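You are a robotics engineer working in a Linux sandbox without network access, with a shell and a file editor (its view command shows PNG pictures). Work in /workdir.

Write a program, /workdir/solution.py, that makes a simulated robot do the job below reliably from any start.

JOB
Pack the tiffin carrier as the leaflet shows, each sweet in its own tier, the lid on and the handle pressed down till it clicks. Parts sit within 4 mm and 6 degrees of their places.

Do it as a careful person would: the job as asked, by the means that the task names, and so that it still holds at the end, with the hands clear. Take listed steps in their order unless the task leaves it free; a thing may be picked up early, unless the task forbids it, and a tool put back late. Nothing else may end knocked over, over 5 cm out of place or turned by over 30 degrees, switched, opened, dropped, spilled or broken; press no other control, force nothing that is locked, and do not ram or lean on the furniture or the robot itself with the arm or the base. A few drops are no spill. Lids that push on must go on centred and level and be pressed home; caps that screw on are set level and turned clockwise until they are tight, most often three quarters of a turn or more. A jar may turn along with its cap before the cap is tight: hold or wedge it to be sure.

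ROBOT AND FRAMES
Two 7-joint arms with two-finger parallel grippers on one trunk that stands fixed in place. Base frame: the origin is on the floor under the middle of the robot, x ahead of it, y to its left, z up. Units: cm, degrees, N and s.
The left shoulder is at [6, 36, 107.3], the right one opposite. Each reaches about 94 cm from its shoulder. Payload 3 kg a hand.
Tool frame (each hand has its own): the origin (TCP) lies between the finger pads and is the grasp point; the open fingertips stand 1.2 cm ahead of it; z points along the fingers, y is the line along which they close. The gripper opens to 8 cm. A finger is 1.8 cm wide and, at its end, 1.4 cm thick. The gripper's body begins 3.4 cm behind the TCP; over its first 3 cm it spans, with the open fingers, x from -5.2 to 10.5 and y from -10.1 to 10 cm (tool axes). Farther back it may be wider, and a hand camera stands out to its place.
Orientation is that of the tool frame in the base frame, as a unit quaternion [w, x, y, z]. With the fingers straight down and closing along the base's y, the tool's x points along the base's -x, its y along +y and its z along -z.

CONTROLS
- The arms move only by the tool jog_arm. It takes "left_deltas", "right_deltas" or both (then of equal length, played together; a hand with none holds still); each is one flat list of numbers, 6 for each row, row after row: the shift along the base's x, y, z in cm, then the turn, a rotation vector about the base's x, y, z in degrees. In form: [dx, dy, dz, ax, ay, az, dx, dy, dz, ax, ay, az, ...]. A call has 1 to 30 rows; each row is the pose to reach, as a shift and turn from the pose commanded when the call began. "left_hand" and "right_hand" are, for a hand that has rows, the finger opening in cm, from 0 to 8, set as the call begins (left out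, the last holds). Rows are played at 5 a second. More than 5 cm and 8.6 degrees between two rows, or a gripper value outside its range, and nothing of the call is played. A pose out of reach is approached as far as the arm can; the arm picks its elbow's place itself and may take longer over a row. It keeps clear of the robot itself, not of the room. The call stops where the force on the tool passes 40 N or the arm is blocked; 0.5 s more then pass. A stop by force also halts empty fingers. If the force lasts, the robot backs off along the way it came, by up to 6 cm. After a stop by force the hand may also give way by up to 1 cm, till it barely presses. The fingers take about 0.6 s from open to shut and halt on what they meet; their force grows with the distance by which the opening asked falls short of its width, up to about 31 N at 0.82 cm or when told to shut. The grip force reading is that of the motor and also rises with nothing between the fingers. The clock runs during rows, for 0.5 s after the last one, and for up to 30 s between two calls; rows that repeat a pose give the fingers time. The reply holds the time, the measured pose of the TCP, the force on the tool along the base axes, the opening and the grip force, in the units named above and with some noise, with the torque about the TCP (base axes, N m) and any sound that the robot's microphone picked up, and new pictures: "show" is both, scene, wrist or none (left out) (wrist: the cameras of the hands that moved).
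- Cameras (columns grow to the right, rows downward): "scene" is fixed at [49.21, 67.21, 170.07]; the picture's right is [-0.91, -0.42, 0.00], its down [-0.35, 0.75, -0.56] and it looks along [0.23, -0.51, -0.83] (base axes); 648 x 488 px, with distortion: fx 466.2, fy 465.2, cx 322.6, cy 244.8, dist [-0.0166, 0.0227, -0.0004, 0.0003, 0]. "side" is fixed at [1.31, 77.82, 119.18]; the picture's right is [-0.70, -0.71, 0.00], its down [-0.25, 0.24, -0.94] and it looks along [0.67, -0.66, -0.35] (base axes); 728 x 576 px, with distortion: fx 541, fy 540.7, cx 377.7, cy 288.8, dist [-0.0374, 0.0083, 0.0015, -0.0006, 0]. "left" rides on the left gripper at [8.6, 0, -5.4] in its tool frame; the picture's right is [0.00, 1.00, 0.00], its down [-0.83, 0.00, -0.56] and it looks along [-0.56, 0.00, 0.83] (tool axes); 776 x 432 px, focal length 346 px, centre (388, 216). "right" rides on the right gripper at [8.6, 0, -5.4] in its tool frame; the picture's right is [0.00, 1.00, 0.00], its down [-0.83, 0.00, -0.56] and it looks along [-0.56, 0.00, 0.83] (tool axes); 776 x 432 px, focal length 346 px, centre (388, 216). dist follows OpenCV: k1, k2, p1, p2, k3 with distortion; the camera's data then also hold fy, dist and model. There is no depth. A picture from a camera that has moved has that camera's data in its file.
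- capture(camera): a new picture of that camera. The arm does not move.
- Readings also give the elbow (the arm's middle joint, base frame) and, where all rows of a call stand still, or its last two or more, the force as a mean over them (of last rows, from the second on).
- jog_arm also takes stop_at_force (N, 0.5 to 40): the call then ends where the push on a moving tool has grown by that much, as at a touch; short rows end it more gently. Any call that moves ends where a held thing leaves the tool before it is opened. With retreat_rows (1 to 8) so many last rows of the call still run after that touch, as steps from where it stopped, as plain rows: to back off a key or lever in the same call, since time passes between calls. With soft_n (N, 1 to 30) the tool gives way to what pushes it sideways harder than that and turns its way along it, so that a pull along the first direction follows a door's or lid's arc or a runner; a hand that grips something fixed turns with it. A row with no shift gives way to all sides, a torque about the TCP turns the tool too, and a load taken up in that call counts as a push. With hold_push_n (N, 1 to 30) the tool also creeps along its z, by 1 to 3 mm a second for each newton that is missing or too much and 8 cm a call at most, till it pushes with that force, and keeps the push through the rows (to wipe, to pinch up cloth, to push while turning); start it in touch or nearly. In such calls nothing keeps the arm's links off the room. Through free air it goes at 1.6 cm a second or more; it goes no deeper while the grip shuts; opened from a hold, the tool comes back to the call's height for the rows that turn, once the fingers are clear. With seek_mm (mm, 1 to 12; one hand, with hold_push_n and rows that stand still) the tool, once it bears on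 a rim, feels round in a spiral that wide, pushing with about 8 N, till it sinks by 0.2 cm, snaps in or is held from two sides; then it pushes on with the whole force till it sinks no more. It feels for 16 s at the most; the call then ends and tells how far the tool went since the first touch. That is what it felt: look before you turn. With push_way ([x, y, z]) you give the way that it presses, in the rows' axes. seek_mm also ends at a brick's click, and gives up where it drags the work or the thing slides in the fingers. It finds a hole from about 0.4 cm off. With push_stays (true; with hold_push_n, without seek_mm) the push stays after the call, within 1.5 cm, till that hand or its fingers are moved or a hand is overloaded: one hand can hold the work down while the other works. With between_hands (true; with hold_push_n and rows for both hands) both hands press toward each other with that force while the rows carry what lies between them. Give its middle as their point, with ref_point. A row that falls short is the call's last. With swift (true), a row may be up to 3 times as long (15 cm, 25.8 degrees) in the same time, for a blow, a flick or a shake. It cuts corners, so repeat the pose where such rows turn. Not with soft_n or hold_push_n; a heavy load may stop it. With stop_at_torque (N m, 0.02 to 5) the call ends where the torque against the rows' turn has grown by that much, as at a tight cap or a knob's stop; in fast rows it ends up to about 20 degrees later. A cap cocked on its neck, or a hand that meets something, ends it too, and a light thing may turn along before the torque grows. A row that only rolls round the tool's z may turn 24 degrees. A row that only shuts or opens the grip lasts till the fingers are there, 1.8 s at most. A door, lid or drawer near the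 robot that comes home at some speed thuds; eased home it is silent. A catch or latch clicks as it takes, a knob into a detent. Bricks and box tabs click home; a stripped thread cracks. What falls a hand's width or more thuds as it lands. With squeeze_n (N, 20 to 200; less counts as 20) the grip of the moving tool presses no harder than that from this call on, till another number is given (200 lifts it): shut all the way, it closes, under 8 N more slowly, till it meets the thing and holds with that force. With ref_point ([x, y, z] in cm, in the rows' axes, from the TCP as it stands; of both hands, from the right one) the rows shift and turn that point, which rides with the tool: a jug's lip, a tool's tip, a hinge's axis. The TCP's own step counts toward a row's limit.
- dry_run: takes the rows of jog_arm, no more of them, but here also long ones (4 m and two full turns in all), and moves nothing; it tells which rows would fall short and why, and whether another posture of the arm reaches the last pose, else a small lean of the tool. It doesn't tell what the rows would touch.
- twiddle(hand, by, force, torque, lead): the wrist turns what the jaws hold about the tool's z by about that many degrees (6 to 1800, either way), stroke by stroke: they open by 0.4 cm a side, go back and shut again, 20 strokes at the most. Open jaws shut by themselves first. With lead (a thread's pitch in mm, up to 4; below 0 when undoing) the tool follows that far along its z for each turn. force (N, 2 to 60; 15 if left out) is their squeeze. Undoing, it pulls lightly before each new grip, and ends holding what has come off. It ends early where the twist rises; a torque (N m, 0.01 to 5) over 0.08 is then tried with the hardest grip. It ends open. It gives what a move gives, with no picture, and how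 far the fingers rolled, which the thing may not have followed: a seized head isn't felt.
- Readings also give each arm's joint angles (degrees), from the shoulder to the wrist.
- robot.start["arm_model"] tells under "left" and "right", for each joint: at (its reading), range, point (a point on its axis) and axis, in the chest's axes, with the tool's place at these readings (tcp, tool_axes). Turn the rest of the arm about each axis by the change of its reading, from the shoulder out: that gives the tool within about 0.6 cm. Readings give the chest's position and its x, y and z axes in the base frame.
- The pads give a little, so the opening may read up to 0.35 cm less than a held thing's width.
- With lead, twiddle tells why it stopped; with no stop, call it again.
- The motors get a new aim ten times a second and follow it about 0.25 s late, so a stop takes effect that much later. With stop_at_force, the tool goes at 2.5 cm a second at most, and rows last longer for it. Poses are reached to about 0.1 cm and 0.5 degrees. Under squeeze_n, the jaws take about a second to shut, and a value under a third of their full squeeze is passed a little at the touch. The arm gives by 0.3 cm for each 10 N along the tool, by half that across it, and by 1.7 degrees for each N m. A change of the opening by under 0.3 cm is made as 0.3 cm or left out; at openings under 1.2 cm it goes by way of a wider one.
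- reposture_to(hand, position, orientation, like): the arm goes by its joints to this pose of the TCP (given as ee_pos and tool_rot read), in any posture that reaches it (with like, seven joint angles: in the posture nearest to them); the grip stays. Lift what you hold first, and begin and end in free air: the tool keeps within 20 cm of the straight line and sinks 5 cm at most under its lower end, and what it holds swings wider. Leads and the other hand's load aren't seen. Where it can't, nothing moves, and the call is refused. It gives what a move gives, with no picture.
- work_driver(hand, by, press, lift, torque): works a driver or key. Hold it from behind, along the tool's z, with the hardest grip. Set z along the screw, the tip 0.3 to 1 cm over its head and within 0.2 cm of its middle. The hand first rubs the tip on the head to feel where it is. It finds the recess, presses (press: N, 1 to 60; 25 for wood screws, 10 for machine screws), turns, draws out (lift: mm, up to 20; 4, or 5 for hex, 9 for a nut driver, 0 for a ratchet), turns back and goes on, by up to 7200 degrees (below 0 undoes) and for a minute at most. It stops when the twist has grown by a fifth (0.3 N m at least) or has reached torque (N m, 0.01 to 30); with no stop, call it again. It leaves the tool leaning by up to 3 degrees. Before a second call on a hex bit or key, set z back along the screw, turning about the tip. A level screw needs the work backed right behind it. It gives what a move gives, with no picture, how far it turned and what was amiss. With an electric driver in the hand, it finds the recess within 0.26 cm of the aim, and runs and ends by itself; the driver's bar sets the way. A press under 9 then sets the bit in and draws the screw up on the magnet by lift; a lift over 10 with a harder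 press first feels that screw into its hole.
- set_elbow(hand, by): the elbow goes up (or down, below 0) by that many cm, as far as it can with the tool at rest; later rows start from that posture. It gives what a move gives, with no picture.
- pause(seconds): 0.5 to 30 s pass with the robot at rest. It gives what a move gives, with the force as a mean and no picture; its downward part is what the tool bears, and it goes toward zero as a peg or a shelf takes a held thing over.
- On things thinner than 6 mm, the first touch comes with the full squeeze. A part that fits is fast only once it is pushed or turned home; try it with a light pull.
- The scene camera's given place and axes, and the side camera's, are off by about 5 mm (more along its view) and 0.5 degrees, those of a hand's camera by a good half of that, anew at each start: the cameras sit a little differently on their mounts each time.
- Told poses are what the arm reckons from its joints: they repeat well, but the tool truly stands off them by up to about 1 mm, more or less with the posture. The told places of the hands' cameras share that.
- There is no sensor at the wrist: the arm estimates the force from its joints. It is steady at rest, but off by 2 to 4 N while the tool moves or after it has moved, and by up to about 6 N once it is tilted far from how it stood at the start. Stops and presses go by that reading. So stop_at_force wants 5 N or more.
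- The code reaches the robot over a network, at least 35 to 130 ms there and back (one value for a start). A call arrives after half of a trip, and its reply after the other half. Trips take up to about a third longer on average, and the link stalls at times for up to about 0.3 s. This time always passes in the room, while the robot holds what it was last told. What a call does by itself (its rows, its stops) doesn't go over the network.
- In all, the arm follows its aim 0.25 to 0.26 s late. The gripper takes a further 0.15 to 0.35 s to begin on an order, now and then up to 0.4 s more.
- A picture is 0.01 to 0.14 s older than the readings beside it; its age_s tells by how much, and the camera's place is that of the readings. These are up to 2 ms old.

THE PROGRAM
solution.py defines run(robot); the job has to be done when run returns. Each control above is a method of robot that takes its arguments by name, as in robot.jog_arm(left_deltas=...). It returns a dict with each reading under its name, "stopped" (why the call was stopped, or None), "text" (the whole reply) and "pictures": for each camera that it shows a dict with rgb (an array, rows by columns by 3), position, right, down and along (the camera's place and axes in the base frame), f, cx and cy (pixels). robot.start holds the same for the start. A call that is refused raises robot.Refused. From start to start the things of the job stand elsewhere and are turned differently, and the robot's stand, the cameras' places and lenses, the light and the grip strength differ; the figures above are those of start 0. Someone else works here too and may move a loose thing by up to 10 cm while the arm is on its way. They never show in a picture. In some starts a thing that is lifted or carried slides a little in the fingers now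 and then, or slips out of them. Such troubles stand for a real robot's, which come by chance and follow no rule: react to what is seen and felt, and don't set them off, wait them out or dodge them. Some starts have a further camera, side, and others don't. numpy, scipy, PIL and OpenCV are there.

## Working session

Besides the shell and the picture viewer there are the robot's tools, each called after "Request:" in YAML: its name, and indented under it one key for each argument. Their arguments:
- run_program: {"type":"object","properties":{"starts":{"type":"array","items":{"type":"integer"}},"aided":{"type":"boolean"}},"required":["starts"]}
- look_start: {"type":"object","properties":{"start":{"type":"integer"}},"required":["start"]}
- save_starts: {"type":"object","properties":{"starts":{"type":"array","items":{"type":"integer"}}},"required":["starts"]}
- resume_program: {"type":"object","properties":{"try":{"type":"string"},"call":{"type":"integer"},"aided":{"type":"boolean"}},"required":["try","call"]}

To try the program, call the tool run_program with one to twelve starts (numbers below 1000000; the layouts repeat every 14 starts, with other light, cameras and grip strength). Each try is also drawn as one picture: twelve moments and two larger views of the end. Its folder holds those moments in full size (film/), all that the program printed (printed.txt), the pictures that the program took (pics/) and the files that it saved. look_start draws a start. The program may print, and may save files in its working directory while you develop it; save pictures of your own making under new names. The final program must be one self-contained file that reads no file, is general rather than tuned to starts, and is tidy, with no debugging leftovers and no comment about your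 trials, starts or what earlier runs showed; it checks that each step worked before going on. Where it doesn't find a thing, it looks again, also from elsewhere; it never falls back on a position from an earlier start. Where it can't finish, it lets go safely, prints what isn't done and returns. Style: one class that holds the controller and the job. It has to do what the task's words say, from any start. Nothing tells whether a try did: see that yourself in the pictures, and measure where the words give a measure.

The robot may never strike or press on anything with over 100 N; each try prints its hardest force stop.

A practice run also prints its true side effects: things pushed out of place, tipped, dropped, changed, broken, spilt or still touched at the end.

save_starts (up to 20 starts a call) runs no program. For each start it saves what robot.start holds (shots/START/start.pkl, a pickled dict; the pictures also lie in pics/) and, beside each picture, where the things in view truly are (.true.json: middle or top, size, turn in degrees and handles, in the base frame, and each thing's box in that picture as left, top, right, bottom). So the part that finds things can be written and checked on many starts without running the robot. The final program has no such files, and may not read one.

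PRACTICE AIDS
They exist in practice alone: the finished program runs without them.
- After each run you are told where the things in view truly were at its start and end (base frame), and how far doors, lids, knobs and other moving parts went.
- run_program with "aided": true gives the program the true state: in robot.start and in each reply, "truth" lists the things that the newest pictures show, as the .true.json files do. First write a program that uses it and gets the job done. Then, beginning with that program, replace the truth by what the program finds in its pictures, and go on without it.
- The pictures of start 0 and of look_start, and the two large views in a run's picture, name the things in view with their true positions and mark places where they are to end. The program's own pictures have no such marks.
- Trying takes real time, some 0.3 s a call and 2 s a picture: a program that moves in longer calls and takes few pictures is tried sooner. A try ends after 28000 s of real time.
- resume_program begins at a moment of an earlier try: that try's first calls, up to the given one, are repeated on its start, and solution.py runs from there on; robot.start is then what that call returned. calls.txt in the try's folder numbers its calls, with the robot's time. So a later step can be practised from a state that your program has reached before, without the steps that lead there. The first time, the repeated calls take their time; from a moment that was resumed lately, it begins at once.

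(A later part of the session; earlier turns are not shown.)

```bash
cd /workdir; cat solution.py | sed -n 1,520p
```

```text
"""Packs the tiffin carrier: three tiers with a sweet in each, then the lid and the handle.

Lengths are in cm and angles in degrees. A pose is a 4x4 matrix. A part's own frame has its
origin under its middle, z up and x along its lugs or its grip.
"""
from collections import Counter
from contextlib import suppress
from functools import partial
from itertools import product
from types import SimpleNamespace as Record

import cv2
import numpy as np
from numpy.linalg import inv, norm
from scipy.optimize import least_squares
from scipy.sparse import csr_matrix
from scipy.sparse.csgraph import dijkstra
from scipy.spatial import cKDTree
from scipy.spatial.transform import Rotation

# ------------------------------------------------------------------------------ geometry


def pose(shift=(0, 0, 0), turn=(0, 0, 0)):
    """The pose that turns by a rotation vector and then shifts."""
    matrix = np.eye(4)
    matrix[:3, :3] = Rotation.from_rotvec(np.array(turn, float), degrees=True).as_matrix()
    matrix[:3, 3] = shift
    return matrix


def raised(height):
    return pose((0, 0, height))


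def turned(yaw):
    return pose(turn=(0, 0, yaw))


def turn_of(matrix):
    return Rotation.from_matrix(matrix[:3, :3]).as_rotvec(degrees=True)


def tilt_of(matrix):
    return np.degrees(np.arccos(np.clip(matrix[2, 2], -1, 1)))


def heading(vector):
    return np.degrees(np.arctan2(vector[1], vector[0]))


def apart(one, other):
    """The distance and the angle between two poses."""
    return norm(one[:3, 3] - other[:3, 3]), norm(turn_of(one @ inv(other)))


def displaced(one, other):
    """Tells whether two poses differ by more than a measuring error."""
    distance, angle = apart(one, other)
    return distance > 2 or angle > 15


def unit(vectors):
    return vectors / np.maximum(norm(vectors, axis=-1, keepdims=True), 1e-9)


def carry(matrix, points):
    return np.asarray(points, float) @ matrix[:3, :3].T + matrix[:3, 3]


def circle(radius, z, count):
    angles = np.arange(count) * 2 * np.pi / count
    return np.c_[radius * np.cos(angles), radius * np.sin(angles), np.full(count, z)]


def mirrored(rows):
    """The rows and their twins half a turn about z (columns: point, direction, radius)."""
    rows = np.array(rows, float)
    return np.r_[rows, rows * [-1, -1, 1, -1, -1, 1, 1][:rows.shape[1]]]


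def twin_boxes(centre, half):
    return [(twin, np.array(half)) for twin in mirrored([centre])]


# ------------------------------------------------------------------------------ the parts
# An edge row is a point, a direction and a radius: 0 for a sharp edge, else one of the two
# outlines of a round bar.


def edges(corners, count, radius=0.0, closed=False):
    """Edge rows along a line of corners, count of them on each stretch."""
    corners = np.array(corners, float)
    ends = np.roll(corners, -1, 0) if closed else corners[1:]
    steps = (np.arange(count)[:, None] + 0.5) / count
    rows = np.vstack([np.c_[a + steps * (b - a), np.tile([*unit(b - a), radius], (count, 1))]
                      for a, b in zip(corners, ends)])
    return np.r_[rows, rows * [1, 1, 1, -1, -1, -1, 1]] if radius else rows


def ring(radius, z, count, bar=0.0):
    return edges(circle(radius / np.cos(np.pi / count), z, count), 1, bar, closed=True)


def rectangle(x0, x1, y, z, count):
    return edges([(x0, -y, z), (x1, -y, z), (x1, y, z), (x0, y, z)], count, closed=True)


def post(x0, x1, y, z0, z1, count):
    return np.vstack([edges([(x, s * y, z0), (x, s * y, z1)], count)
                      for x in (x0, x1) for s in (1, -1)])


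def shape(rows, solid, boxes=(), cans=(), probes=(), **more):
    """What a part looks like and how much room it takes.

    rows: its edges. solid: points on its surface. boxes (centre, half size) and cans (radius,
    bottom, top, height of the floor) hide what is behind them. probes: (colour, points, share
    of the points that show it). hub: its round edges, where the others depend on its turn.
    tint: the colour whose outline is sought, with slack for an uneven one. rest: how it is put
    on the table. lies: the poses in which it is sought there.
    """
    usual = dict(hub=None, tint=None, slack=0.0, rest=np.eye(4), lies=[np.eye(4)])
    return Record(edges=np.vstack(rows), solid=np.vstack(solid), boxes=list(boxes),
                  cans=list(cans), probes=list(probes), **{**usual, **more})


def with_edges(part, rows):
    return Record(**{**vars(part), "edges": rows, "hub": None})


def frame_shape():
    disc = ring(5.2, 0.27, 80)
    tabs = [edges([(5.3, y, 0.27), (6.4, y, 0.27)], 4) for y in (0.72, -0.72)]
    uprights = mirrored(np.vstack([post(6.45, 6.75, 0.6, 0.6, 16.9, 14), *tabs]))
    tips = mirrored([(6.6, 0.55, 17.5), (6.6, -0.55, 17.5)])
    return shape([disc, uprights], [disc[::3, :3], uprights[:, :3], tips],
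                 boxes=twin_boxes((6.6, 0, 8.6), (0.12, 0.57, 8.6)), hub=disc,
                 probes=[("steel", np.r_[circle(4.2, 0.3, 12), circle(2, 0.3, 6)], 1)])


def tier_shape(colour):
    body = np.vstack([ring(5.38, 4.99, 60, 0.17), ring(5.5, 0.55, 30),
                      edges([(0, 0, 1), (0, 0, 4.5)], 5, 5.5)])
    lug = edges([(5.7, -1.12, 4.67), (7.29, -1.12, 4.67), (7.29, 1.12, 4.67), (5.7, 1.12, 4.67)], 6)
    lugs = mirrored(np.r_[lug, rectangle(6.37, 6.83, 0.68, 4.67, 3)])
    return shape([body, lugs],
                 [circle(5.3, 5.2, 36), circle(5.4, 3, 24), circle(5, 0, 18), mirrored(lug)[::2, :3]],
                 boxes=twin_boxes((6.4, 0, 4.15), (0.8, 1.05, 0.45)), cans=[(5.35, 0.1, 5.05, 0.55)],
                 probes=[("cream", circle(4, 5, 12), 0.8), (colour, circle(5.5, 2.8, 20), 0.3)], hub=body)


def sweet_shape(filling):
    solid = [circle(2.45, 2.6, 14), circle(2, 0, 10), circle(1, 3.3, 4)]
    top = (filling, circle(1.6, 2.7, 10), 0.9)
    if filling == "pink":
        return shape([ring(1.7, 2.35, 40, 0.65)[:40]], solid, probes=[top], tint="pink", slack=0.3)
    return shape([ring(2.26, 2.57, 48), ring(2.07, 0.05, 20)], solid,
                 cans=[(2.1, 1.2, 2.6, 2.6), (1.9, 0, 1.2, 0.1)],
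                 probes=[top, ("leaf", np.r_[circle(2.4, 2.6, 12), circle(2.3, 1.5, 12)], 0.3)])


def lid_shape():
    knob = np.r_[ring(0.96, 3.56, 16), edges([(0, 0, 2), (0, 0, 3.3)], 4, 1.06)]
    return shape([ring(5.42, 0.85, 60), knob],
                 [circle(5.5, 0.8, 30), circle(5, 0, 12), circle(3, 1.5, 14), circle(1.05, 3.55, 8)],
                 cans=[(5.2, 0, 0.7, 0.7), (0.9, 1, 3.3, 3.3)],
                 probes=[("cream", circle(4.3, 1.1, 14), 0.9), ("navy", circle(0.5, 3, 4), 0.8)])


def handle_shape():
    grip = edges([(-3, 0, 6.6), (3, 0, 6.6)], 20, 0.83)
    bend = [(4.63 + 1.97 * np.cos(a), 0, 4.63 + 1.97 * np.sin(a)) for a in np.linspace(0, np.pi / 2, 7)]
    leg = np.r_[edges([(6.6, 0, 2.5), bend[0]], 5, 0.28), edges([*bend, (3.8, 0, 6.6)], 1, 0.28)]
    socket = np.r_[rectangle(5.94, 7.26, 1.44, 2.3, 4), rectangle(5.94, 7.26, 1.44, 0, 4),
                   post(5.94, 7.26, 1.44, 0, 2.3, 4)]
    bar = edges([(-3.6, 0, 6.6), (3.6, 0, 6.6)], 8)[:, :3]
    around = [bar + (0, y, z) for y, z in ((0.83, 0), (-0.83, 0), (0, 0.83), (0, -0.83))]
    lying = pose((0, 6.53, 1.75), (98, 0, 0))
    lies = [turned(yaw) @ lying for yaw in range(0, 360, 10)] + [turned(yaw) for yaw in range(0, 180, 10)]
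    return shape([grip, mirrored(leg), mirrored(socket)],
                 [*around, mirrored(leg[:12])[:, :3], mirrored(socket[::2])[:, :3]],
                 boxes=[*twin_boxes((6.6, 0, 1.15), (0.6, 1.38, 1.1)),
                        (np.array([0, 0, 6.6]), np.array([3.5, 0.55, 0.55]))],
                 probes=[("black", np.r_[bar + (0, 0, 0.45), bar - (0, 0, 0.45)], 0.8)],
                 rest=lying, lies=lies)


SHAPES = {
    "frame": frame_shape(),
    "green tier": tier_shape("green"), "palm cake": sweet_shape("gold"),
    "yellow tier": tier_shape("yellow"), "cotton cake": sweet_shape("pink"),
    "blue tier": tier_shape("blue"), "coconut custard": sweet_shape("cream"),
    "lid": lid_shape(), "handle": handle_shape(),
}
ORDER = list(SHAPES)  # as on the leaflet
TIERS, SWEETS = ORDER[1:7:2], ORDER[2:7:2]
SEATS = dict(zip(ORDER, [0, 0.32, 0.92, 5.12, 5.72, 9.92, 10.52, 14.55, 15.8]))  # heights in the carrier


def carrier_shape(count):
    """The frame with the first parts of the leaflet in their seats, count of them in all."""
    parts = [(SHAPES[name], np.array([0, 0, SEATS[name]])) for name in ORDER[:count] if name not in SWEETS]
    top, lift = parts[min(len(parts), 5) - 1]
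    sweet = [SHAPES[name].solid + (0, 0, SEATS[name]) for name in ORDER[count - 1:count] if name in SWEETS]
    hub = top.edges if top.hub is None else top.hub
    return shape([part.edges + [*up, 0, 0, 0, 0] for part, up in parts],
                 [part.solid + up for part, up in parts] + sweet,
                 [(centre + up, half) for part, up in parts for centre, half in part.boxes],
                 [np.add(can, [0, up[2], up[2], up[2]]) for part, up in parts for can in part.cans],
                 [(colour, points + lift, share) for colour, points, share in top.probes],
                 hub=hub + [*lift, 0, 0, 0, 0])


# ------------------------------------------------------------------------------ seeing

TABLE = 72.0
MOUNT = pose((8.6, 0, -5.4), (0, -34.2, 0)) @ turned(90)  # the camera in the tool frame
GRID = np.stack(np.meshgrid(np.arange(50, 104.0), np.arange(-65, 86.0), [TABLE], indexing="ij"), -1)[:, :, 0]
CORNERS = np.array([(x, y, z) for x in (-1, 1) for y in (-1, 1) for z in (-1, 1)])
SURE = 0.55
# Mean and spread of log brightness (against the table), log red/green and log green/blue.
COLOURS = {
    "wood": ((0.35, 0.39, 0.7), (0.4, 0.1, 0.4)), "board": ((0.96, 0.27, 0.56), (0.22, 0.07, 0.2)),
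    "cream": ((1.0, 0.04, 0.14), (0.55, 0.1, 0.16)), "steel": ((0.45, 0.0, 0.11), (0.6, 0.1, 0.18)),
    "green": ((0.2, -0.24, 0.46), (0.8, 0.12, 0.18)), "yellow": ((0.6, 0.2, 1.45), (0.7, 0.1, 0.4)),
    "blue": ((0.1, -0.25, -0.1), (0.8, 0.1, 0.15)), "navy": ((0.0, -0.23, -0.48), (0.8, 0.18, 0.3)),
    "gold": ((1.0, 0.23, 1.5), (0.55, 0.12, 0.55)), "pink": ((1.0, 0.42, -0.07), (0.7, 0.14, 0.13)),
    "leaf": ((0.1, -0.2, 1.0), (0.8, 0.17, 0.5)), "black": ((-0.65, 0.09, 0.3), (0.35, 0.14, 0.3)),
}


def finger_shape(width):
    return Record(cans=[], boxes=twin_boxes((0, width / 2 + 0.65, 0.15), (1.0, 0.8, 1.15))
                  + twin_boxes((0, width / 2 + 1.6, -2.4), (1.15, 1.15, 1.5)))


def make_view(picture, hand, width, correction):
    """A hand camera's picture, with the camera's corrected pose and the fingers that hide some of it."""
    axes = Rotation.from_matrix(np.c_[picture["right"], picture["down"], picture["along"]])
    told = pose(picture["position"], axes.as_rotvec(degrees=True))
    rgb = cv2.GaussianBlur(picture["rgb"].astype(np.float32), (0, 0), 0.7)
    logs = np.log(rgb + 12)
    red, blue = logs[..., 0] - logs[..., 1], logs[..., 1] - logs[..., 2]
    wood = (abs(red - 0.41) < 0.1) & (abs(blue - 0.7) < 0.45)
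    level = np.median(logs[..., 1][wood] if wood.sum() > 3000 else logs[..., 1])
    view = Record(hand=hand, camera=told @ correction, fingers=(finger_shape(width), told @ inv(MOUNT)),
                  f=picture["f"], centre=np.array([picture["cx"], picture["cy"]]) - 0.5,
                  size=np.array(rgb.shape[1::-1]), edges=structure_tensor(rgb / (np.exp(level) + 20)),
                  tones=np.dstack([logs.max(2) - level, red, blue]), maps={})
    for centre, half in view.fingers[0].boxes:
        corners = project(view, carry(view.fingers[1], centre + half * CORNERS))
        cv2.fillConvexPoly(view.tones, cv2.convexHull(np.int32(corners)), (9, 9, 9))
    return view


def remembered(make):
    """Has each view keep the last few maps that were made of it."""
    def recall(view, *key):
        found = view.maps.pop((make, key)) if (make, key) in view.maps else make(view, *key)
        view.maps[make, key] = found
        if len(view.maps) > 6:
            del view.maps[next(iter(view.maps))]
        return found
    return recall


@remembered
def colour_map(view, colour):
    mean, spread = np.float32(COLOURS[colour])
    return np.exp(-(((view.tones - mean) / spread) ** 2).sum(2) ** 2 / 20)


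def structure_tensor(image):
    dx, dy = (np.atleast_3d(cv2.Sobel(image, cv2.CV_32F, a, 1 - a, scale=1 / 8)) for a in (1, 0))
    return np.dstack([(dx * dx).sum(2), (dx * dy).sum(2), (dy * dy).sum(2)])


@remembered
def edge_map(view, tint, blur=None):
    """The structure tensor of the picture or of a tint; with a blur, all clear edges count alike."""
    if blur is None:
        return view.edges if tint is None else structure_tensor(colour_map(view, tint))
    tensor = edge_map(view, tint)
    return cv2.GaussianBlur(tensor / (tensor[..., :1] + tensor[..., 2:] + 0.004), (0, 0), blur)


def sample(image, pixels):
    return cv2.remap(image, pixels.astype(np.float32), None, cv2.INTER_LINEAR)


def project(view, points):
    local = (points - view.camera[:3, 3]) @ view.camera[:3, :3]
    return view.centre + view.f * local[..., :2] / np.maximum(local[..., 2:], 0.5)


def hidden(part, where, points, eye):
    """Which points the part hides from the eye."""
    start = carry(inv(where), points)
    ray = carry(inv(where), eye) - start + 1e-9
    out = np.zeros(len(start), bool)
    for centre, half in part.boxes:
        a, b = (centre - half - start) / ray, (centre + half - start) / ray
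        enter, leave = np.minimum(a, b).max(1), np.maximum(a, b).min(1)
        out |= (enter < leave) & (leave > 0) & (enter < 1)
    for radius, bottom, top, floor in part.cans:
        a, b = (ray[:, :2] ** 2).sum(1), (start * ray)[:, :2].sum(1)
        square = b * b - a * ((start[:, :2] ** 2).sum(1) - radius ** 2)
        for t in (-b + np.sqrt(abs(square)) * [[1], [-1]]) / a:
            z = start[:, 2] + t * ray[:, 2]
            out |= (square > 0) & (t > 0) & (t < 1) & (z > bottom) & (z < top)
        t = (floor - start[:, 2]) / ray[:, 2]
        out |= (t > 0) & (t < 1) & (norm((start + t[:, None] * ray)[:, :2], axis=1) < radius)
    return out


def in_sight(view, points, others=()):
    eye, pixels = view.camera[:3, 3], project(view, points)
    clear = ((pixels > 3) & (pixels < view.size - 4)).all(1) & ((points - eye) @ view.camera[:3, 2] > 2)
    for part, where in (view.fingers, *others):
        if clear.any():
            clear[clear] = ~hidden(part, where, points[clear], eye)
    return clear


def outline(view, part, where, others):
    """The part's visible edge points, with their pixels and the edges' normals in the picture."""
    eye = view.camera[:3, 3]
    axis, radius = carry(where, part.edges[:, :3]), part.edges[:, 6:]
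    along = part.edges[:, 3:6] @ where[:3, :3].T
    toward = eye - axis
    toward -= along * (toward * along).sum(1, keepdims=True)
    sine = np.minimum(radius / (norm(toward, axis=1, keepdims=True) + 1e-6), 1)
    points = axis + radius * (np.cross(along, unit(toward)) * np.sqrt(1 - sine ** 2) + unit(toward) * sine)
    rays = unit(eye - points)
    end_on = abs((rays * along).sum(1)) >= 0.97
    seen = in_sight(view, points + 0.08 * rays, [(part, where), *others]) & ~end_on
    points, along = points[seen], along[seen]
    pixels = project(view, points)
    return points, pixels, unit(project(view, points + 0.05 * along) - pixels)[:, ::-1] * [1, -1]


def pixel_rates(view, points, axes):
    """How the points' pixels move with shifts along and turns about the given axes."""
    shifts = list(axes[:3, :3].T)
    turns = [np.radians(np.cross(axis, points - axes[:3, 3])) for axis in shifts]
    pixels = project(view, points)
    return np.stack([project(view, points + 0.01 * step) - pixels for step in shifts + turns], -1) / 0.01


def edge_strength(tensor, pixels, normals):
    """The squared contrast across and along each edge, at a row of pixels for each."""
    t, a, b = sample(tensor, pixels), normals[:, :1], normals[:, 1:]
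    across = t[..., 0] * a * a + 2 * t[..., 1] * a * b + t[..., 2] * b * b
    return across, t[..., 0] + t[..., 2] - across


def edge_scores(part, where, views, others, axes, changes):
    """How well the part's edges lie on those of the pictures after each small change of pose."""
    total, count = np.zeros(len(changes)), 0
    for view in views:
        points, pixels, normals = outline(view, part, where, others)
        if len(points) > 4:
            moves = (pixel_rates(view, points, axes) @ changes.T).transpose(0, 2, 1)
            spread = (moves * normals[:, None]).sum(2).std() + part.slack * 30
            blur = min((0.6, 1.5, 3, 6), key=lambda b: abs(b - spread / 4))
            across, along = edge_strength(edge_map(view, part.tint, blur), pixels[:, None] + moves, normals)
            total += (across - 0.7 * along).sum(0) * max(1, blur / 1.5)
            count += len(points)
    return total / max(count, 1)


def match_edges(view, part, where, others, reach):
    """For each visible edge point the nearest edge in the picture: its offset and its weight."""
    points, pixels, normals = outline(view, part, where, others)
    if len(points) < 5:
        return None
    slack = part.slack * view.f / norm(points - view.camera[:3, 3], axis=1).mean()
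    reach += slack
    steps = np.arange(-reach - 1, reach + 1.01, 0.5)
    scanned = pixels[:, None] + steps[:, None] * normals[:, None]
    across, along = edge_strength(edge_map(view, part.tint), scanned, normals)
    contrast = np.sqrt(np.maximum(across, 0))
    peak = (contrast >= np.roll(contrast, 1, 1)) & (contrast > np.roll(contrast, -1, 1))
    peak &= (across > 2.5 * along) & (contrast > 0.025) & (abs(steps) <= reach)
    best = (peak * np.sqrt(contrast) * np.exp(-0.85 * (steps / reach) ** 2)).argmax(1)
    near = np.clip(best[:, None] + np.arange(-2, 3), 0, len(steps) - 1)
    profile = np.take_along_axis(contrast, near, 1)
    crest = np.maximum(profile - 0.6 * profile[:, 2:3], 1e-9)
    offsets = (crest * steps[near]).sum(1) / crest.sum(1)
    weights = peak.any(1) * 0.3 * profile[:, 2] / (profile[:, 2] + 0.05) / (1 + slack)
    weights /= 1 + (offsets / (0.35 * reach + slack)) ** 2
    return Record(offsets=offsets, weights=weights, hits=peak.any(1) & (abs(offsets) < 1.5 + slack),
                  rates=lambda axes: np.einsum("ni,nij->nj", normals, pixel_rates(view, points, axes)))


def matches_of(part, where, views, others, reach):
    return list(filter(None, (match_edges(view, part, where, others, reach) for view in views)))


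def fit(part, guess, views, spread, others=(), axes=None):
    """Fits the part's edges to the views, within about spread (3 shifts, 3 turns) of the guess.

    Gives the pose, how many edge points were in sight and the share of them that were met.
    """
    axes = pose(guess[:3, 3]) if axes is None else axes
    spread, change, random = np.array(spread, float), np.zeros(6), np.random.default_rng(0)

    def changed():
        moved = axes @ pose(change[:3], change[3:])
        return moved @ inv(axes) @ guess, pose(moved[:3, 3] - axes[:3, 3]) @ axes

    width = spread
    for _ in range(6):
        trials = np.r_[np.zeros((1, 6)), random.normal(size=(500, 6)) * width]
        where, pivot = changed()
        scores = edge_scores(part, where, views, others, pivot, trials)
        best = trials[np.argsort(0.004 * (((change + trials) / spread) ** 2).sum(1) - scores)[:12]]
        change += best[0]
        width = np.clip(np.sqrt(((best - best[0]) ** 2).mean(0)), 0.35 * width, 0.8 * width)
    for reach in (4, 3, 2, 2):
        where, pivot = changed()
        matches = matches_of(part, where, views, others, reach)
        normal, pull = np.diag(spread ** -2), -change / spread ** 2
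        for match in matches:
            rates = match.rates(pivot)
            normal += rates.T @ (rates * match.weights[:, None])
            pull += rates.T @ (match.weights * match.offsets)
        change += np.linalg.solve(normal, pull)
    seen = sum(len(match.hits) for match in matches)
    support = sum(match.hits.sum() for match in matches) / max(seen, 1)
    if part.hub is not None:  # the round edges fit at any turn, so lugs and uprights must be met too
        lugs = with_edges(part, part.edges[norm(part.edges[:, :2], axis=1) > 5.65])
        hits = [hit for match in matches_of(lugs, where, views, others, 2) for hit in match.hits]
        support = min(support, 0.2 + (sum(hits) + 2) / (len(hits) + 2))
    return Record(pose=changed()[0], covariance=inv(normal), seen=seen, support=support)


def colour_score(view, part, where, shifts=np.zeros((1, 3))):
    """How well the part's colours show in the view, from 0 to 1, for each shift of its pose."""
    score = 1.0
    for colour, points, share in part.probes:
        pixels = project(view, carry(where, points) + shifts[:, None])
        score = score * np.clip(sample(colour_map(view, colour), pixels).mean(1) / share, 0.01, 1)
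    return score ** 0.7


def colour_seeds(view, part, spots, others, count=3):
    """The likeliest of the spots for the part to stand on, judged by colour alone."""
    spots = spots[in_sight(view, spots + carry(part.rest, part.probes[0][1].mean(0)), others)]
    if not len(spots):
        return
    around = project(view, spots[:, None] + circle(norm(part.solid[:, :2], axis=1).max() + 1.5, 0, 16))
    wooden = sample(np.maximum(colour_map(view, "wood"), colour_map(view, "board")), around).mean(1)
    scores = np.max([colour_score(view, part, lie, spots) for lie in part.lies], 0)
    scores *= np.minimum(wooden / 0.35 + (spots[:, 2] > TABLE), 1)
    for _ in range(count):
        best = scores.argmax()
        if scores[best] > 0.3:
            yield scores[best], pose(spots[best]), view
        scores *= norm(spots - spots[best], axis=1) > 5


def views_of(part, where, views, others, count=3):
    """The nearest views that show a fair share of the part."""
    enough = min(0.4 * len(part.solid), 90)
    showing = [view for view in views if in_sight(view, carry(where, part.solid), others).sum() > enough]
    return sorted(showing, key=lambda view: norm(view.camera[:3, 3] - where[:3, 3]))[:count]


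def recognise(part, guess, views, spread, others, axes=None):
    """A fit of the part with a measure, from 0 to 1, of how sure it is that the part is there.

    The fewer of its edges are in sight, the more its colour has to show.
    """
    found = fit(part, guess, views, spread, others, axes)
    colour, points, share = part.probes[0]
    points, shows = carry(found.pose, points), min(found.seen / len(views) / 100, 1) ** 2
    for view in views:
        clear = in_sight(view, points, others)
        values = sample(colour_map(view, colour), project(view, points)[None])[0, clear]
        shows = max(shows, min((values.sum() + 1) / (clear.sum() + 1) / (0.75 * share), 1))
    found.sure = found.support * shows * min(found.seen / 20, 1)
    return found


def search(part, spots, views, others, spread):
    """Seeks the part on the spots: by its colours, then by its edges."""
    seeds = [seed for view in views for seed in colour_seeds(view, part, spots, others)]
    best = Record(sure=0)
    for _, spot, view in sorted(seeds, key=lambda seed: -seed[0])[:10]:
        play, lies = np.array([0.5, 0.5, 0.01, 0.1, 0.1, 2]), part.lies
        if part.hub is not None:
            spot = fit(with_edges(part, part.hub), spot, [view], (1.5, 1.5, *spread[2:5], 0.1), others).pose
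            play[:2], lies = 0.1, [turned(yaw) for yaw in range(0, 180, 4)]
        jitter = np.random.default_rng(0).normal(size=(150, 6)) * play
        guess = max((spot @ lie for lie in lies), key=lambda where: colour_score(view, part, where)[0]
                    * edge_scores(part, where, [view], others, spot, jitter).max())
        found = recognise(part, guess, [view], spread, others)
        found.sure = min(found.sure, found.support * colour_score(view, part, found.pose)[0])
        best = max(best, found, key=lambda candidate: candidate.sure)
    return best


def calibrate(views, standing):
    """The corrections of the two cameras' mounts with which all views agree on the standing parts.

    standing: (part, pose) of parts that rest on the table top.
    """
    sightings = []
    for index, (part, where) in enumerate(standing):
        others = standing[:index] + standing[index + 1:]
        for view in views_of(part, where, views, others, len(views)):
            found = fit(part, where, [view], (0.8, 0.8, 0.5, 1, 1, 3), others)
            if found.support > 0.6:
                covariance = found.covariance + np.diag([0.05] * 3 + [0.1] * 3) ** 2
                sightings.append((index, view, found.pose, np.linalg.cholesky(inv(covariance)).T))

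    def mounts(x):
        return {"left": pose(x[:3], x[3:6]), "right": pose(x[6:9], x[9:12])}
```

Request:
run_program:
  starts: [72,73,74,75,76,77,78,79,80,81]
  aided: false

```text
start 72: the program ran to its end; ended at 470 s after 344 calls; force stops 0; side effects: none; picture: runs/038_start72/film.png
truly, at the start (base frame, cm): tiffin frame middle [82.5, 24.8, 80.7], turned 26.0 degrees; green tiffin tier middle [81.2, 59.3, 74.6], turned 71.0 degrees; palm cake middle [71.2, -18.1, 73.6], turned 16.0 degrees; yellow tiffin tier middle [71.4, 41.3, 74.6], turned 168.0 degrees; cotton cake middle [65.0, 20.9, 74.4], turned -179.0 degrees; blue tiffin tier middle [83.7, 5.9, 74.6], turned -31.0 degrees; coconut custard middle [58.9, -1.8, 73.6], turned -68.0 degrees; tiffin lid middle [63.7, 63.3, 73.8], turned -72.0 degrees; tiffin handle middle [90.3, -14.6, 73.3], turned 140.0 degrees; sweets board middle [65.9, 10.1, 72.4], turned -76.0 degrees
truly, at the end (base frame, cm): tiffin frame middle [82.6, 24.8, 80.7], turned 23.0 degrees; green tiffin tier middle [82.6, 24.8, 74.9], turned 23.0 degrees; palm cake middle [82.6, 24.8, 74.5], turned -33.0 degrees; yellow tiffin tier middle [82.6, 24.8, 79.7], turned -157.0 degrees; cotton cake middle [82.5, 24.9, 79.3], turned 156.0 degrees; blue tiffin tier middle [82.6, 24.8, 84.5], turned 23.0 degrees; coconut custard middle [82.7, 24.8, 84.1], turned -45.0 degrees; tiffin lid middle [82.6, 24.8, 88.3], turned -110.0 degrees; tiffin handle middle [82.6, 24.8, 91.5], turned 23.0 degrees
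The carrier is packed and its handle has clicked.

start 73: the program ran to its end; ended at 522 s after 377 calls; force stops 0; side effects: none; picture: runs/038_start73/film.png
truly, at the start (base frame, cm): tiffin frame middle [80.9, 12.3, 80.7], turned -84.0 degrees; green tiffin tier middle [84.9, 32.8, 74.6], turned -174.0 degrees; palm cake middle [66.0, -19.3, 74.1], turned 74.0 degrees; yellow tiffin tier middle [65.6, 31.6, 74.6], turned -24.0 degrees; cotton cake middle [66.6, 16.9, 73.6], turned -112.0 degrees; blue tiffin tier middle [82.0, -8.0, 74.6], turned -23.0 degrees; coconut custard middle [58.8, 18.6, 73.6], turned 89.0 degrees; tiffin lid middle [86.5, 56.3, 73.8], turned 140.0 degrees; tiffin handle middle [79.7, -23.0, 73.3], turned 170.0 degrees; sweets board middle [64.6, -6.8, 72.4], turned -85.0 degrees
truly, at the end (base frame, cm): tiffin frame middle [75.0, 7.0, 80.7], turned -91.0 degrees; green tiffin tier middle [75.0, 6.9, 74.9], turned -91.0 degrees; palm cake middle [75.0, 6.9, 74.5], turned -15.0 degrees; yellow tiffin tier middle [75.0, 6.9, 79.7], turned -91.0 degrees; cotton cake middle [75.1, 6.8, 79.3], turned -142.0 degrees; blue tiffin tier middle [75.0, 6.9, 84.5], turned -91.0 degrees; coconut custard middle [74.9, 6.8, 84.1], turned 162.0 degrees; tiffin lid middle [75.0, 7.0, 88.3], turned 79.0 degrees; tiffin handle middle [75.0, 7.0, 91.5], turned -91.0 degrees
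The carrier is packed and its handle has clicked.

start 74: the program ran to its end; ended at 495 s after 364 calls; force stops 0; side effects: none; picture: runs/038_start74/film.png
truly, at the start (base frame, cm): tiffin frame middle [83.0, 14.7, 80.7], turned 151.0 degrees; green tiffin tier middle [87.6, 38.8, 74.6], turned 74.0 degrees; palm cake middle [74.7, -31.9, 73.6], turned 152.0 degrees; yellow tiffin tier middle [65.8, 34.5, 74.6], turned 4.0 degrees; cotton cake middle [59.9, -9.9, 74.4], turned 47.0 degrees; blue tiffin tier middle [86.7, -7.3, 74.6], turned 105.0 degrees; coconut custard middle [74.9, -22.6, 73.6], turned 96.0 degrees; tiffin lid middle [70.8, 52.0, 73.8], turned -179.0 degrees; tiffin handle middle [71.8, -3.6, 73.3], turned 87.0 degrees; sweets board middle [61.5, -2.7, 72.4], turned -91.0 degrees
truly, at the end (base frame, cm): tiffin frame middle [62.1, 16.0, 80.7], turned -90.0 degrees; green tiffin tier middle [62.0, 16.0, 74.9], turned -91.0 degrees; palm cake middle [62.1, 16.0, 74.5], turned 174.0 degrees; yellow tiffin tier middle [62.1, 16.0, 79.7], turned -91.0 degrees; cotton cake middle [62.1, 16.1, 79.3], turned 62.0 degrees; blue tiffin tier middle [62.1, 16.1, 84.5], turned 90.0 degrees; coconut custard middle [62.0, 16.1, 84.1], turned 171.0 degrees; tiffin lid middle [62.1, 16.1, 88.3], turned 150.0 degrees; tiffin handle middle [62.1, 16.0, 91.5], turned -90.0 degrees
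The carrier is packed and its handle has clicked.

start 75: the program ran to its end; ended at 620 s after 419 calls; force stops 0; side effects: none; picture: runs/038_start75/film.png
truly, at the start (base frame, cm): tiffin frame middle [81.7, 13.3, 80.7], turned 107.0 degrees; green tiffin tier middle [82.9, 34.5, 74.6], turned 5.0 degrees; palm cake middle [67.9, 6.7, 73.6], turned 141.0 degrees; yellow tiffin tier middle [64.1, 23.4, 74.6], turned -36.0 degrees; cotton cake middle [57.7, -11.5, 73.6], turned -47.0 degrees; blue tiffin tier middle [79.2, -12.7, 74.6], turned -88.0 degrees; coconut custard middle [60.8, -22.6, 74.1], turned 69.0 degrees; tiffin lid middle [90.7, 50.8, 73.8], turned 180.0 degrees; tiffin handle middle [79.6, -30.0, 73.3], turned -148.0 degrees; sweets board middle [64.5, -10.0, 72.4], turned -90.0 degrees
truly, at the end (base frame, cm): tiffin frame middle [67.0, 60.0, 80.7], turned 90.0 degrees; green tiffin tier middle [67.1, 60.0, 74.9], turned 90.0 degrees; palm cake middle [67.1, 59.9, 74.5], turned -130.0 degrees; yellow tiffin tier middle [67.1, 60.0, 79.7], turned -90.0 degrees; cotton cake middle [67.0, 60.0, 79.3], turned 15.0 degrees; blue tiffin tier middle [67.1, 59.9, 84.5], turned -90.0 degrees; coconut custard middle [67.2, 59.9, 84.1], turned 26.0 degrees; tiffin lid middle [67.0, 59.9, 88.3], turned -60.0 degrees; tiffin handle middle [67.0, 60.0, 91.5], turned -90.0 degrees
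Trouble: the carrier isn't where it was.
The carrier is packed and its handle has clicked.

start 76: the program ran to its end; ended at 511 s after 364 calls; force stops 0; side effects: none; picture: runs/038_start76/film.png
truly, at the start (base frame, cm): tiffin frame middle [82.7, 10.3, 80.7], turned 100.0 degrees; green tiffin tier middle [85.9, 29.7, 74.6], turned 10.0 degrees; palm cake middle [65.7, -15.0, 74.4], turned 54.0 degrees; yellow tiffin tier middle [63.2, 28.7, 74.6], turned -121.0 degrees; cotton cake middle [62.8, 12.6, 73.6], turned 58.0 degrees; blue tiffin tier middle [79.8, -13.1, 74.6], turned -164.0 degrees; coconut custard middle [66.1, 3.9, 73.6], turned -127.0 degrees; tiffin lid middle [73.9, 48.9, 73.8], turned -48.0 degrees; tiffin handle middle [81.7, -33.7, 73.3], turned 8.0 degrees; sweets board middle [65.3, -16.1, 72.4], turned -90.0 degrees
truly, at the end (base frame, cm): tiffin frame middle [70.9, 64.7, 80.7], turned 89.0 degrees; green tiffin tier middle [71.0, 64.7, 74.9], turned 89.0 degrees; palm cake middle [70.9, 64.8, 74.5], turned 126.0 degrees; yellow tiffin tier middle [70.8, 64.7, 79.7], turned -91.0 degrees; cotton cake middle [70.9, 64.6, 79.3], turned 113.0 degrees; blue tiffin tier middle [70.8, 64.8, 84.5], turned -91.0 degrees; coconut custard middle [70.9, 64.9, 84.1], turned -173.0 degrees; tiffin lid middle [70.7, 64.8, 88.3], turned 40.0 degrees; tiffin handle middle [70.9, 64.7, 91.5], turned -91.0 degrees
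The carrier is packed and its handle has clicked.

start 77: the program ran to its end; ended at 519 s after 366 calls; force stops 0; side effects: none; picture: runs/038_start77/film.png
truly, at the start (base frame, cm): tiffin frame middle [83.4, 18.8, 80.7], turned -110.0 degrees; green tiffin tier middle [85.2, 37.1, 74.6], turned 20.0 degrees; palm cake middle [63.1, 5.2, 73.6], turned -22.0 degrees; yellow tiffin tier middle [66.2, 29.1, 74.6], turned -68.0 degrees; cotton cake middle [71.6, 13.2, 73.6], turned 92.0 degrees; blue tiffin tier middle [87.0, -2.4, 74.6], turned -89.0 degrees; coconut custard middle [65.2, -10.0, 74.4], turned -42.0 degrees; tiffin lid middle [70.0, 55.9, 73.8], turned 119.0 degrees; tiffin handle middle [90.1, -20.8, 73.3], turned 1.0 degrees; sweets board middle [68.7, -12.4, 72.4], turned -79.0 degrees
truly, at the end (base frame, cm): tiffin frame middle [72.0, 71.1, 80.7], turned -91.0 degrees; green tiffin tier middle [72.0, 71.1, 74.9], turned 89.0 degrees; palm cake middle [72.0, 71.0, 74.5], turned 66.0 degrees; yellow tiffin tier middle [72.0, 71.0, 79.7], turned -92.0 degrees; cotton cake middle [72.0, 70.9, 79.3], turned 137.0 degrees; blue tiffin tier middle [72.0, 71.0, 84.5], turned -92.0 degrees; coconut custard middle [71.9, 70.9, 84.1], turned -29.0 degrees; tiffin lid middle [72.0, 71.0, 88.3], turned 44.0 degrees; tiffin handle middle [72.0, 71.1, 91.5], turned -91.0 degrees
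The carrier is packed and its handle has clicked.

start 78: the program ran to its end; ended at 563 s after 417 calls; force stops 0; side effects: none; picture: runs/038_start78/film.png
truly, at the start (base frame, cm): tiffin frame middle [82.8, 16.9, 80.7], turned 146.0 degrees; green tiffin tier middle [79.8, 39.8, 74.6], turned 156.0 degrees; palm cake middle [60.3, 19.3, 73.6], turned 69.0 degrees; yellow tiffin tier middle [62.3, 35.6, 74.6], turned 101.0 degrees; cotton cake middle [58.8, 2.9, 74.1], turned -121.0 degrees; blue tiffin tier middle [81.5, -1.6, 74.6], turned -91.0 degrees; coconut custard middle [71.9, -25.2, 73.6], turned -157.0 degrees; tiffin lid middle [80.0, 57.0, 73.8], turned -109.0 degrees; tiffin handle middle [85.2, -22.1, 73.3], turned -116.0 degrees; sweets board middle [64.5, -5.0, 72.4], turned -90.0 degrees
truly, at the end (base frame, cm): tiffin frame middle [74.9, 23.0, 80.7], turned -91.0 degrees; green tiffin tier middle [74.9, 23.0, 74.9], turned 89.0 degrees; palm cake middle [74.7, 23.0, 74.5], turned -97.0 degrees; yellow tiffin tier middle [74.9, 23.1, 79.7], turned 89.0 degrees; cotton cake middle [74.8, 23.1, 79.3], turned -167.0 degrees; blue tiffin tier middle [74.9, 23.0, 84.5], turned -91.0 degrees; coconut custard middle [74.8, 23.0, 84.1], turned -98.0 degrees; tiffin lid middle [74.8, 23.1, 88.3], turned -140.0 degrees; tiffin handle middle [74.9, 23.0, 91.5], turned -91.0 degrees
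Trouble: the coconut custard isn't where it was.
The carrier is packed and its handle has clicked.

start 79: the program ran to its end; ended at 617 s after 420 calls; force stops 0; side effects: none; picture: runs/038_start79/film.png
truly, at the start (base frame, cm): tiffin frame middle [81.2, 12.1, 80.7], turned -20.0 degrees; green tiffin tier middle [82.9, 48.9, 74.6], turned 53.0 degrees; palm cake middle [63.9, 4.4, 73.6], turned -104.0 degrees; yellow tiffin tier middle [64.2, 17.5, 74.6], turned 101.0 degrees; cotton cake middle [84.1, 28.1, 73.6], turned 39.0 degrees; blue tiffin tier middle [83.1, -6.7, 74.6], turned -175.0 degrees; coconut custard middle [57.5, -5.5, 73.6], turned -110.0 degrees; tiffin lid middle [64.9, 45.3, 73.8], turned -29.0 degrees; tiffin handle middle [78.1, -23.5, 73.3], turned -138.0 degrees; sweets board middle [64.5, -10.0, 72.4], turned -90.0 degrees
truly, at the end (base frame, cm): tiffin frame middle [74.0, 69.0, 80.7], turned 90.0 degrees; green tiffin tier middle [74.0, 69.0, 74.9], turned 90.0 degrees; palm cake middle [74.0, 69.0, 74.5], turned -106.0 degrees; yellow tiffin tier middle [74.0, 69.0, 79.7], turned 90.0 degrees; cotton cake middle [74.0, 69.0, 79.3], turned -21.0 degrees; blue tiffin tier middle [74.0, 69.1, 84.5], turned -89.0 degrees; coconut custard middle [74.0, 69.2, 84.1], turned -154.0 degrees; tiffin lid middle [74.0, 69.0, 88.3], turned -13.0 degrees; tiffin handle middle [74.0, 69.0, 91.5], turned 90.0 degrees
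Trouble: the frame isn't where it was.
Trouble: the lid slipped out of the fingers.
Trouble: the handle slipped out of the fingers.
The carrier is packed and its handle has clicked.

start 80: the program ran to its end; ended at 511 s after 385 calls; force stops 0; side effects: none; picture: runs/038_start80/film.png
truly, at the start (base frame, cm): tiffin frame middle [66.1, 7.8, 80.7], turned -154.0 degrees; green tiffin tier middle [85.9, 32.8, 74.6], turned -133.0 degrees; palm cake middle [67.2, -24.3, 74.4], turned -167.0 degrees; yellow tiffin tier middle [64.5, 30.7, 74.6], turned 106.0 degrees; cotton cake middle [80.6, 18.9, 73.6], turned -113.0 degrees; blue tiffin tier middle [86.2, -8.6, 74.6], turned 135.0 degrees; coconut custard middle [76.2, -26.5, 73.6], turned -65.0 degrees; tiffin lid middle [66.4, 51.5, 73.8], turned -4.0 degrees; tiffin handle middle [91.0, -28.6, 73.3], turned -147.0 degrees; sweets board middle [64.2, -14.9, 72.4], turned -87.0 degrees
truly, at the end (base frame, cm): tiffin frame middle [63.9, 14.0, 80.7], turned -91.0 degrees; green tiffin tier middle [64.0, 14.0, 74.9], turned 89.0 degrees; palm cake middle [63.8, 13.9, 74.5], turned -153.0 degrees; yellow tiffin tier middle [64.0, 14.0, 79.7], turned 90.0 degrees; cotton cake middle [64.0, 14.1, 79.3], turned -8.0 degrees; blue tiffin tier middle [64.0, 14.0, 84.5], turned 89.0 degrees; coconut custard middle [64.0, 14.1, 84.1], turned 8.0 degrees; tiffin lid middle [63.9, 14.0, 88.3], turned -35.0 degrees; tiffin handle middle [63.9, 14.0, 91.5], turned -91.0 degrees
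The carrier is packed and its handle has clicked.

start 81: the program ran to its end; ended at 624 s after 450 calls; force stops 0; side effects: none; picture: runs/038_start81/film.png
truly, at the start (base frame, cm): tiffin frame middle [75.6, 15.6, 80.7], turned -82.0 degrees; green tiffin tier middle [90.4, 23.9, 74.6], turned -93.0 degrees; palm cake middle [61.1, 2.8, 74.1], turned -87.0 degrees; yellow tiffin tier middle [67.6, 33.6, 74.6], turned 13.0 degrees; cotton cake middle [63.7, 18.6, 73.6], turned -6.0 degrees; blue tiffin tier middle [78.7, -9.1, 74.6], turned 177.0 degrees; coconut custard middle [77.0, 1.6, 73.6], turned 81.0 degrees; tiffin lid middle [77.7, 52.9, 73.8], turned -75.0 degrees; tiffin handle middle [76.9, -27.9, 73.3], turned 116.0 degrees; sweets board middle [64.5, -10.0, 72.4], turned -90.0 degrees
truly, at the end (base frame, cm): tiffin frame middle [65.1, 68.9, 80.7], turned -89.0 degrees; green tiffin tier middle [65.1, 68.8, 74.9], turned -89.0 degrees; palm cake middle [65.1, 68.9, 74.5], turned 64.0 degrees; yellow tiffin tier middle [65.1, 68.9, 79.7], turned -89.0 degrees; cotton cake middle [65.1, 68.9, 79.3], turned 11.0 degrees; blue tiffin tier middle [65.2, 68.9, 84.5], turned -89.0 degrees; coconut custard middle [65.1, 68.9, 84.1], turned 128.0 degrees; tiffin lid middle [65.0, 69.0, 88.3], turned -59.0 degrees; tiffin handle middle [65.1, 68.9, 91.5], turned -89.0 degrees
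Trouble: the coconut custard isn't where it was.
The carrier is packed and its handle has clicked.
```

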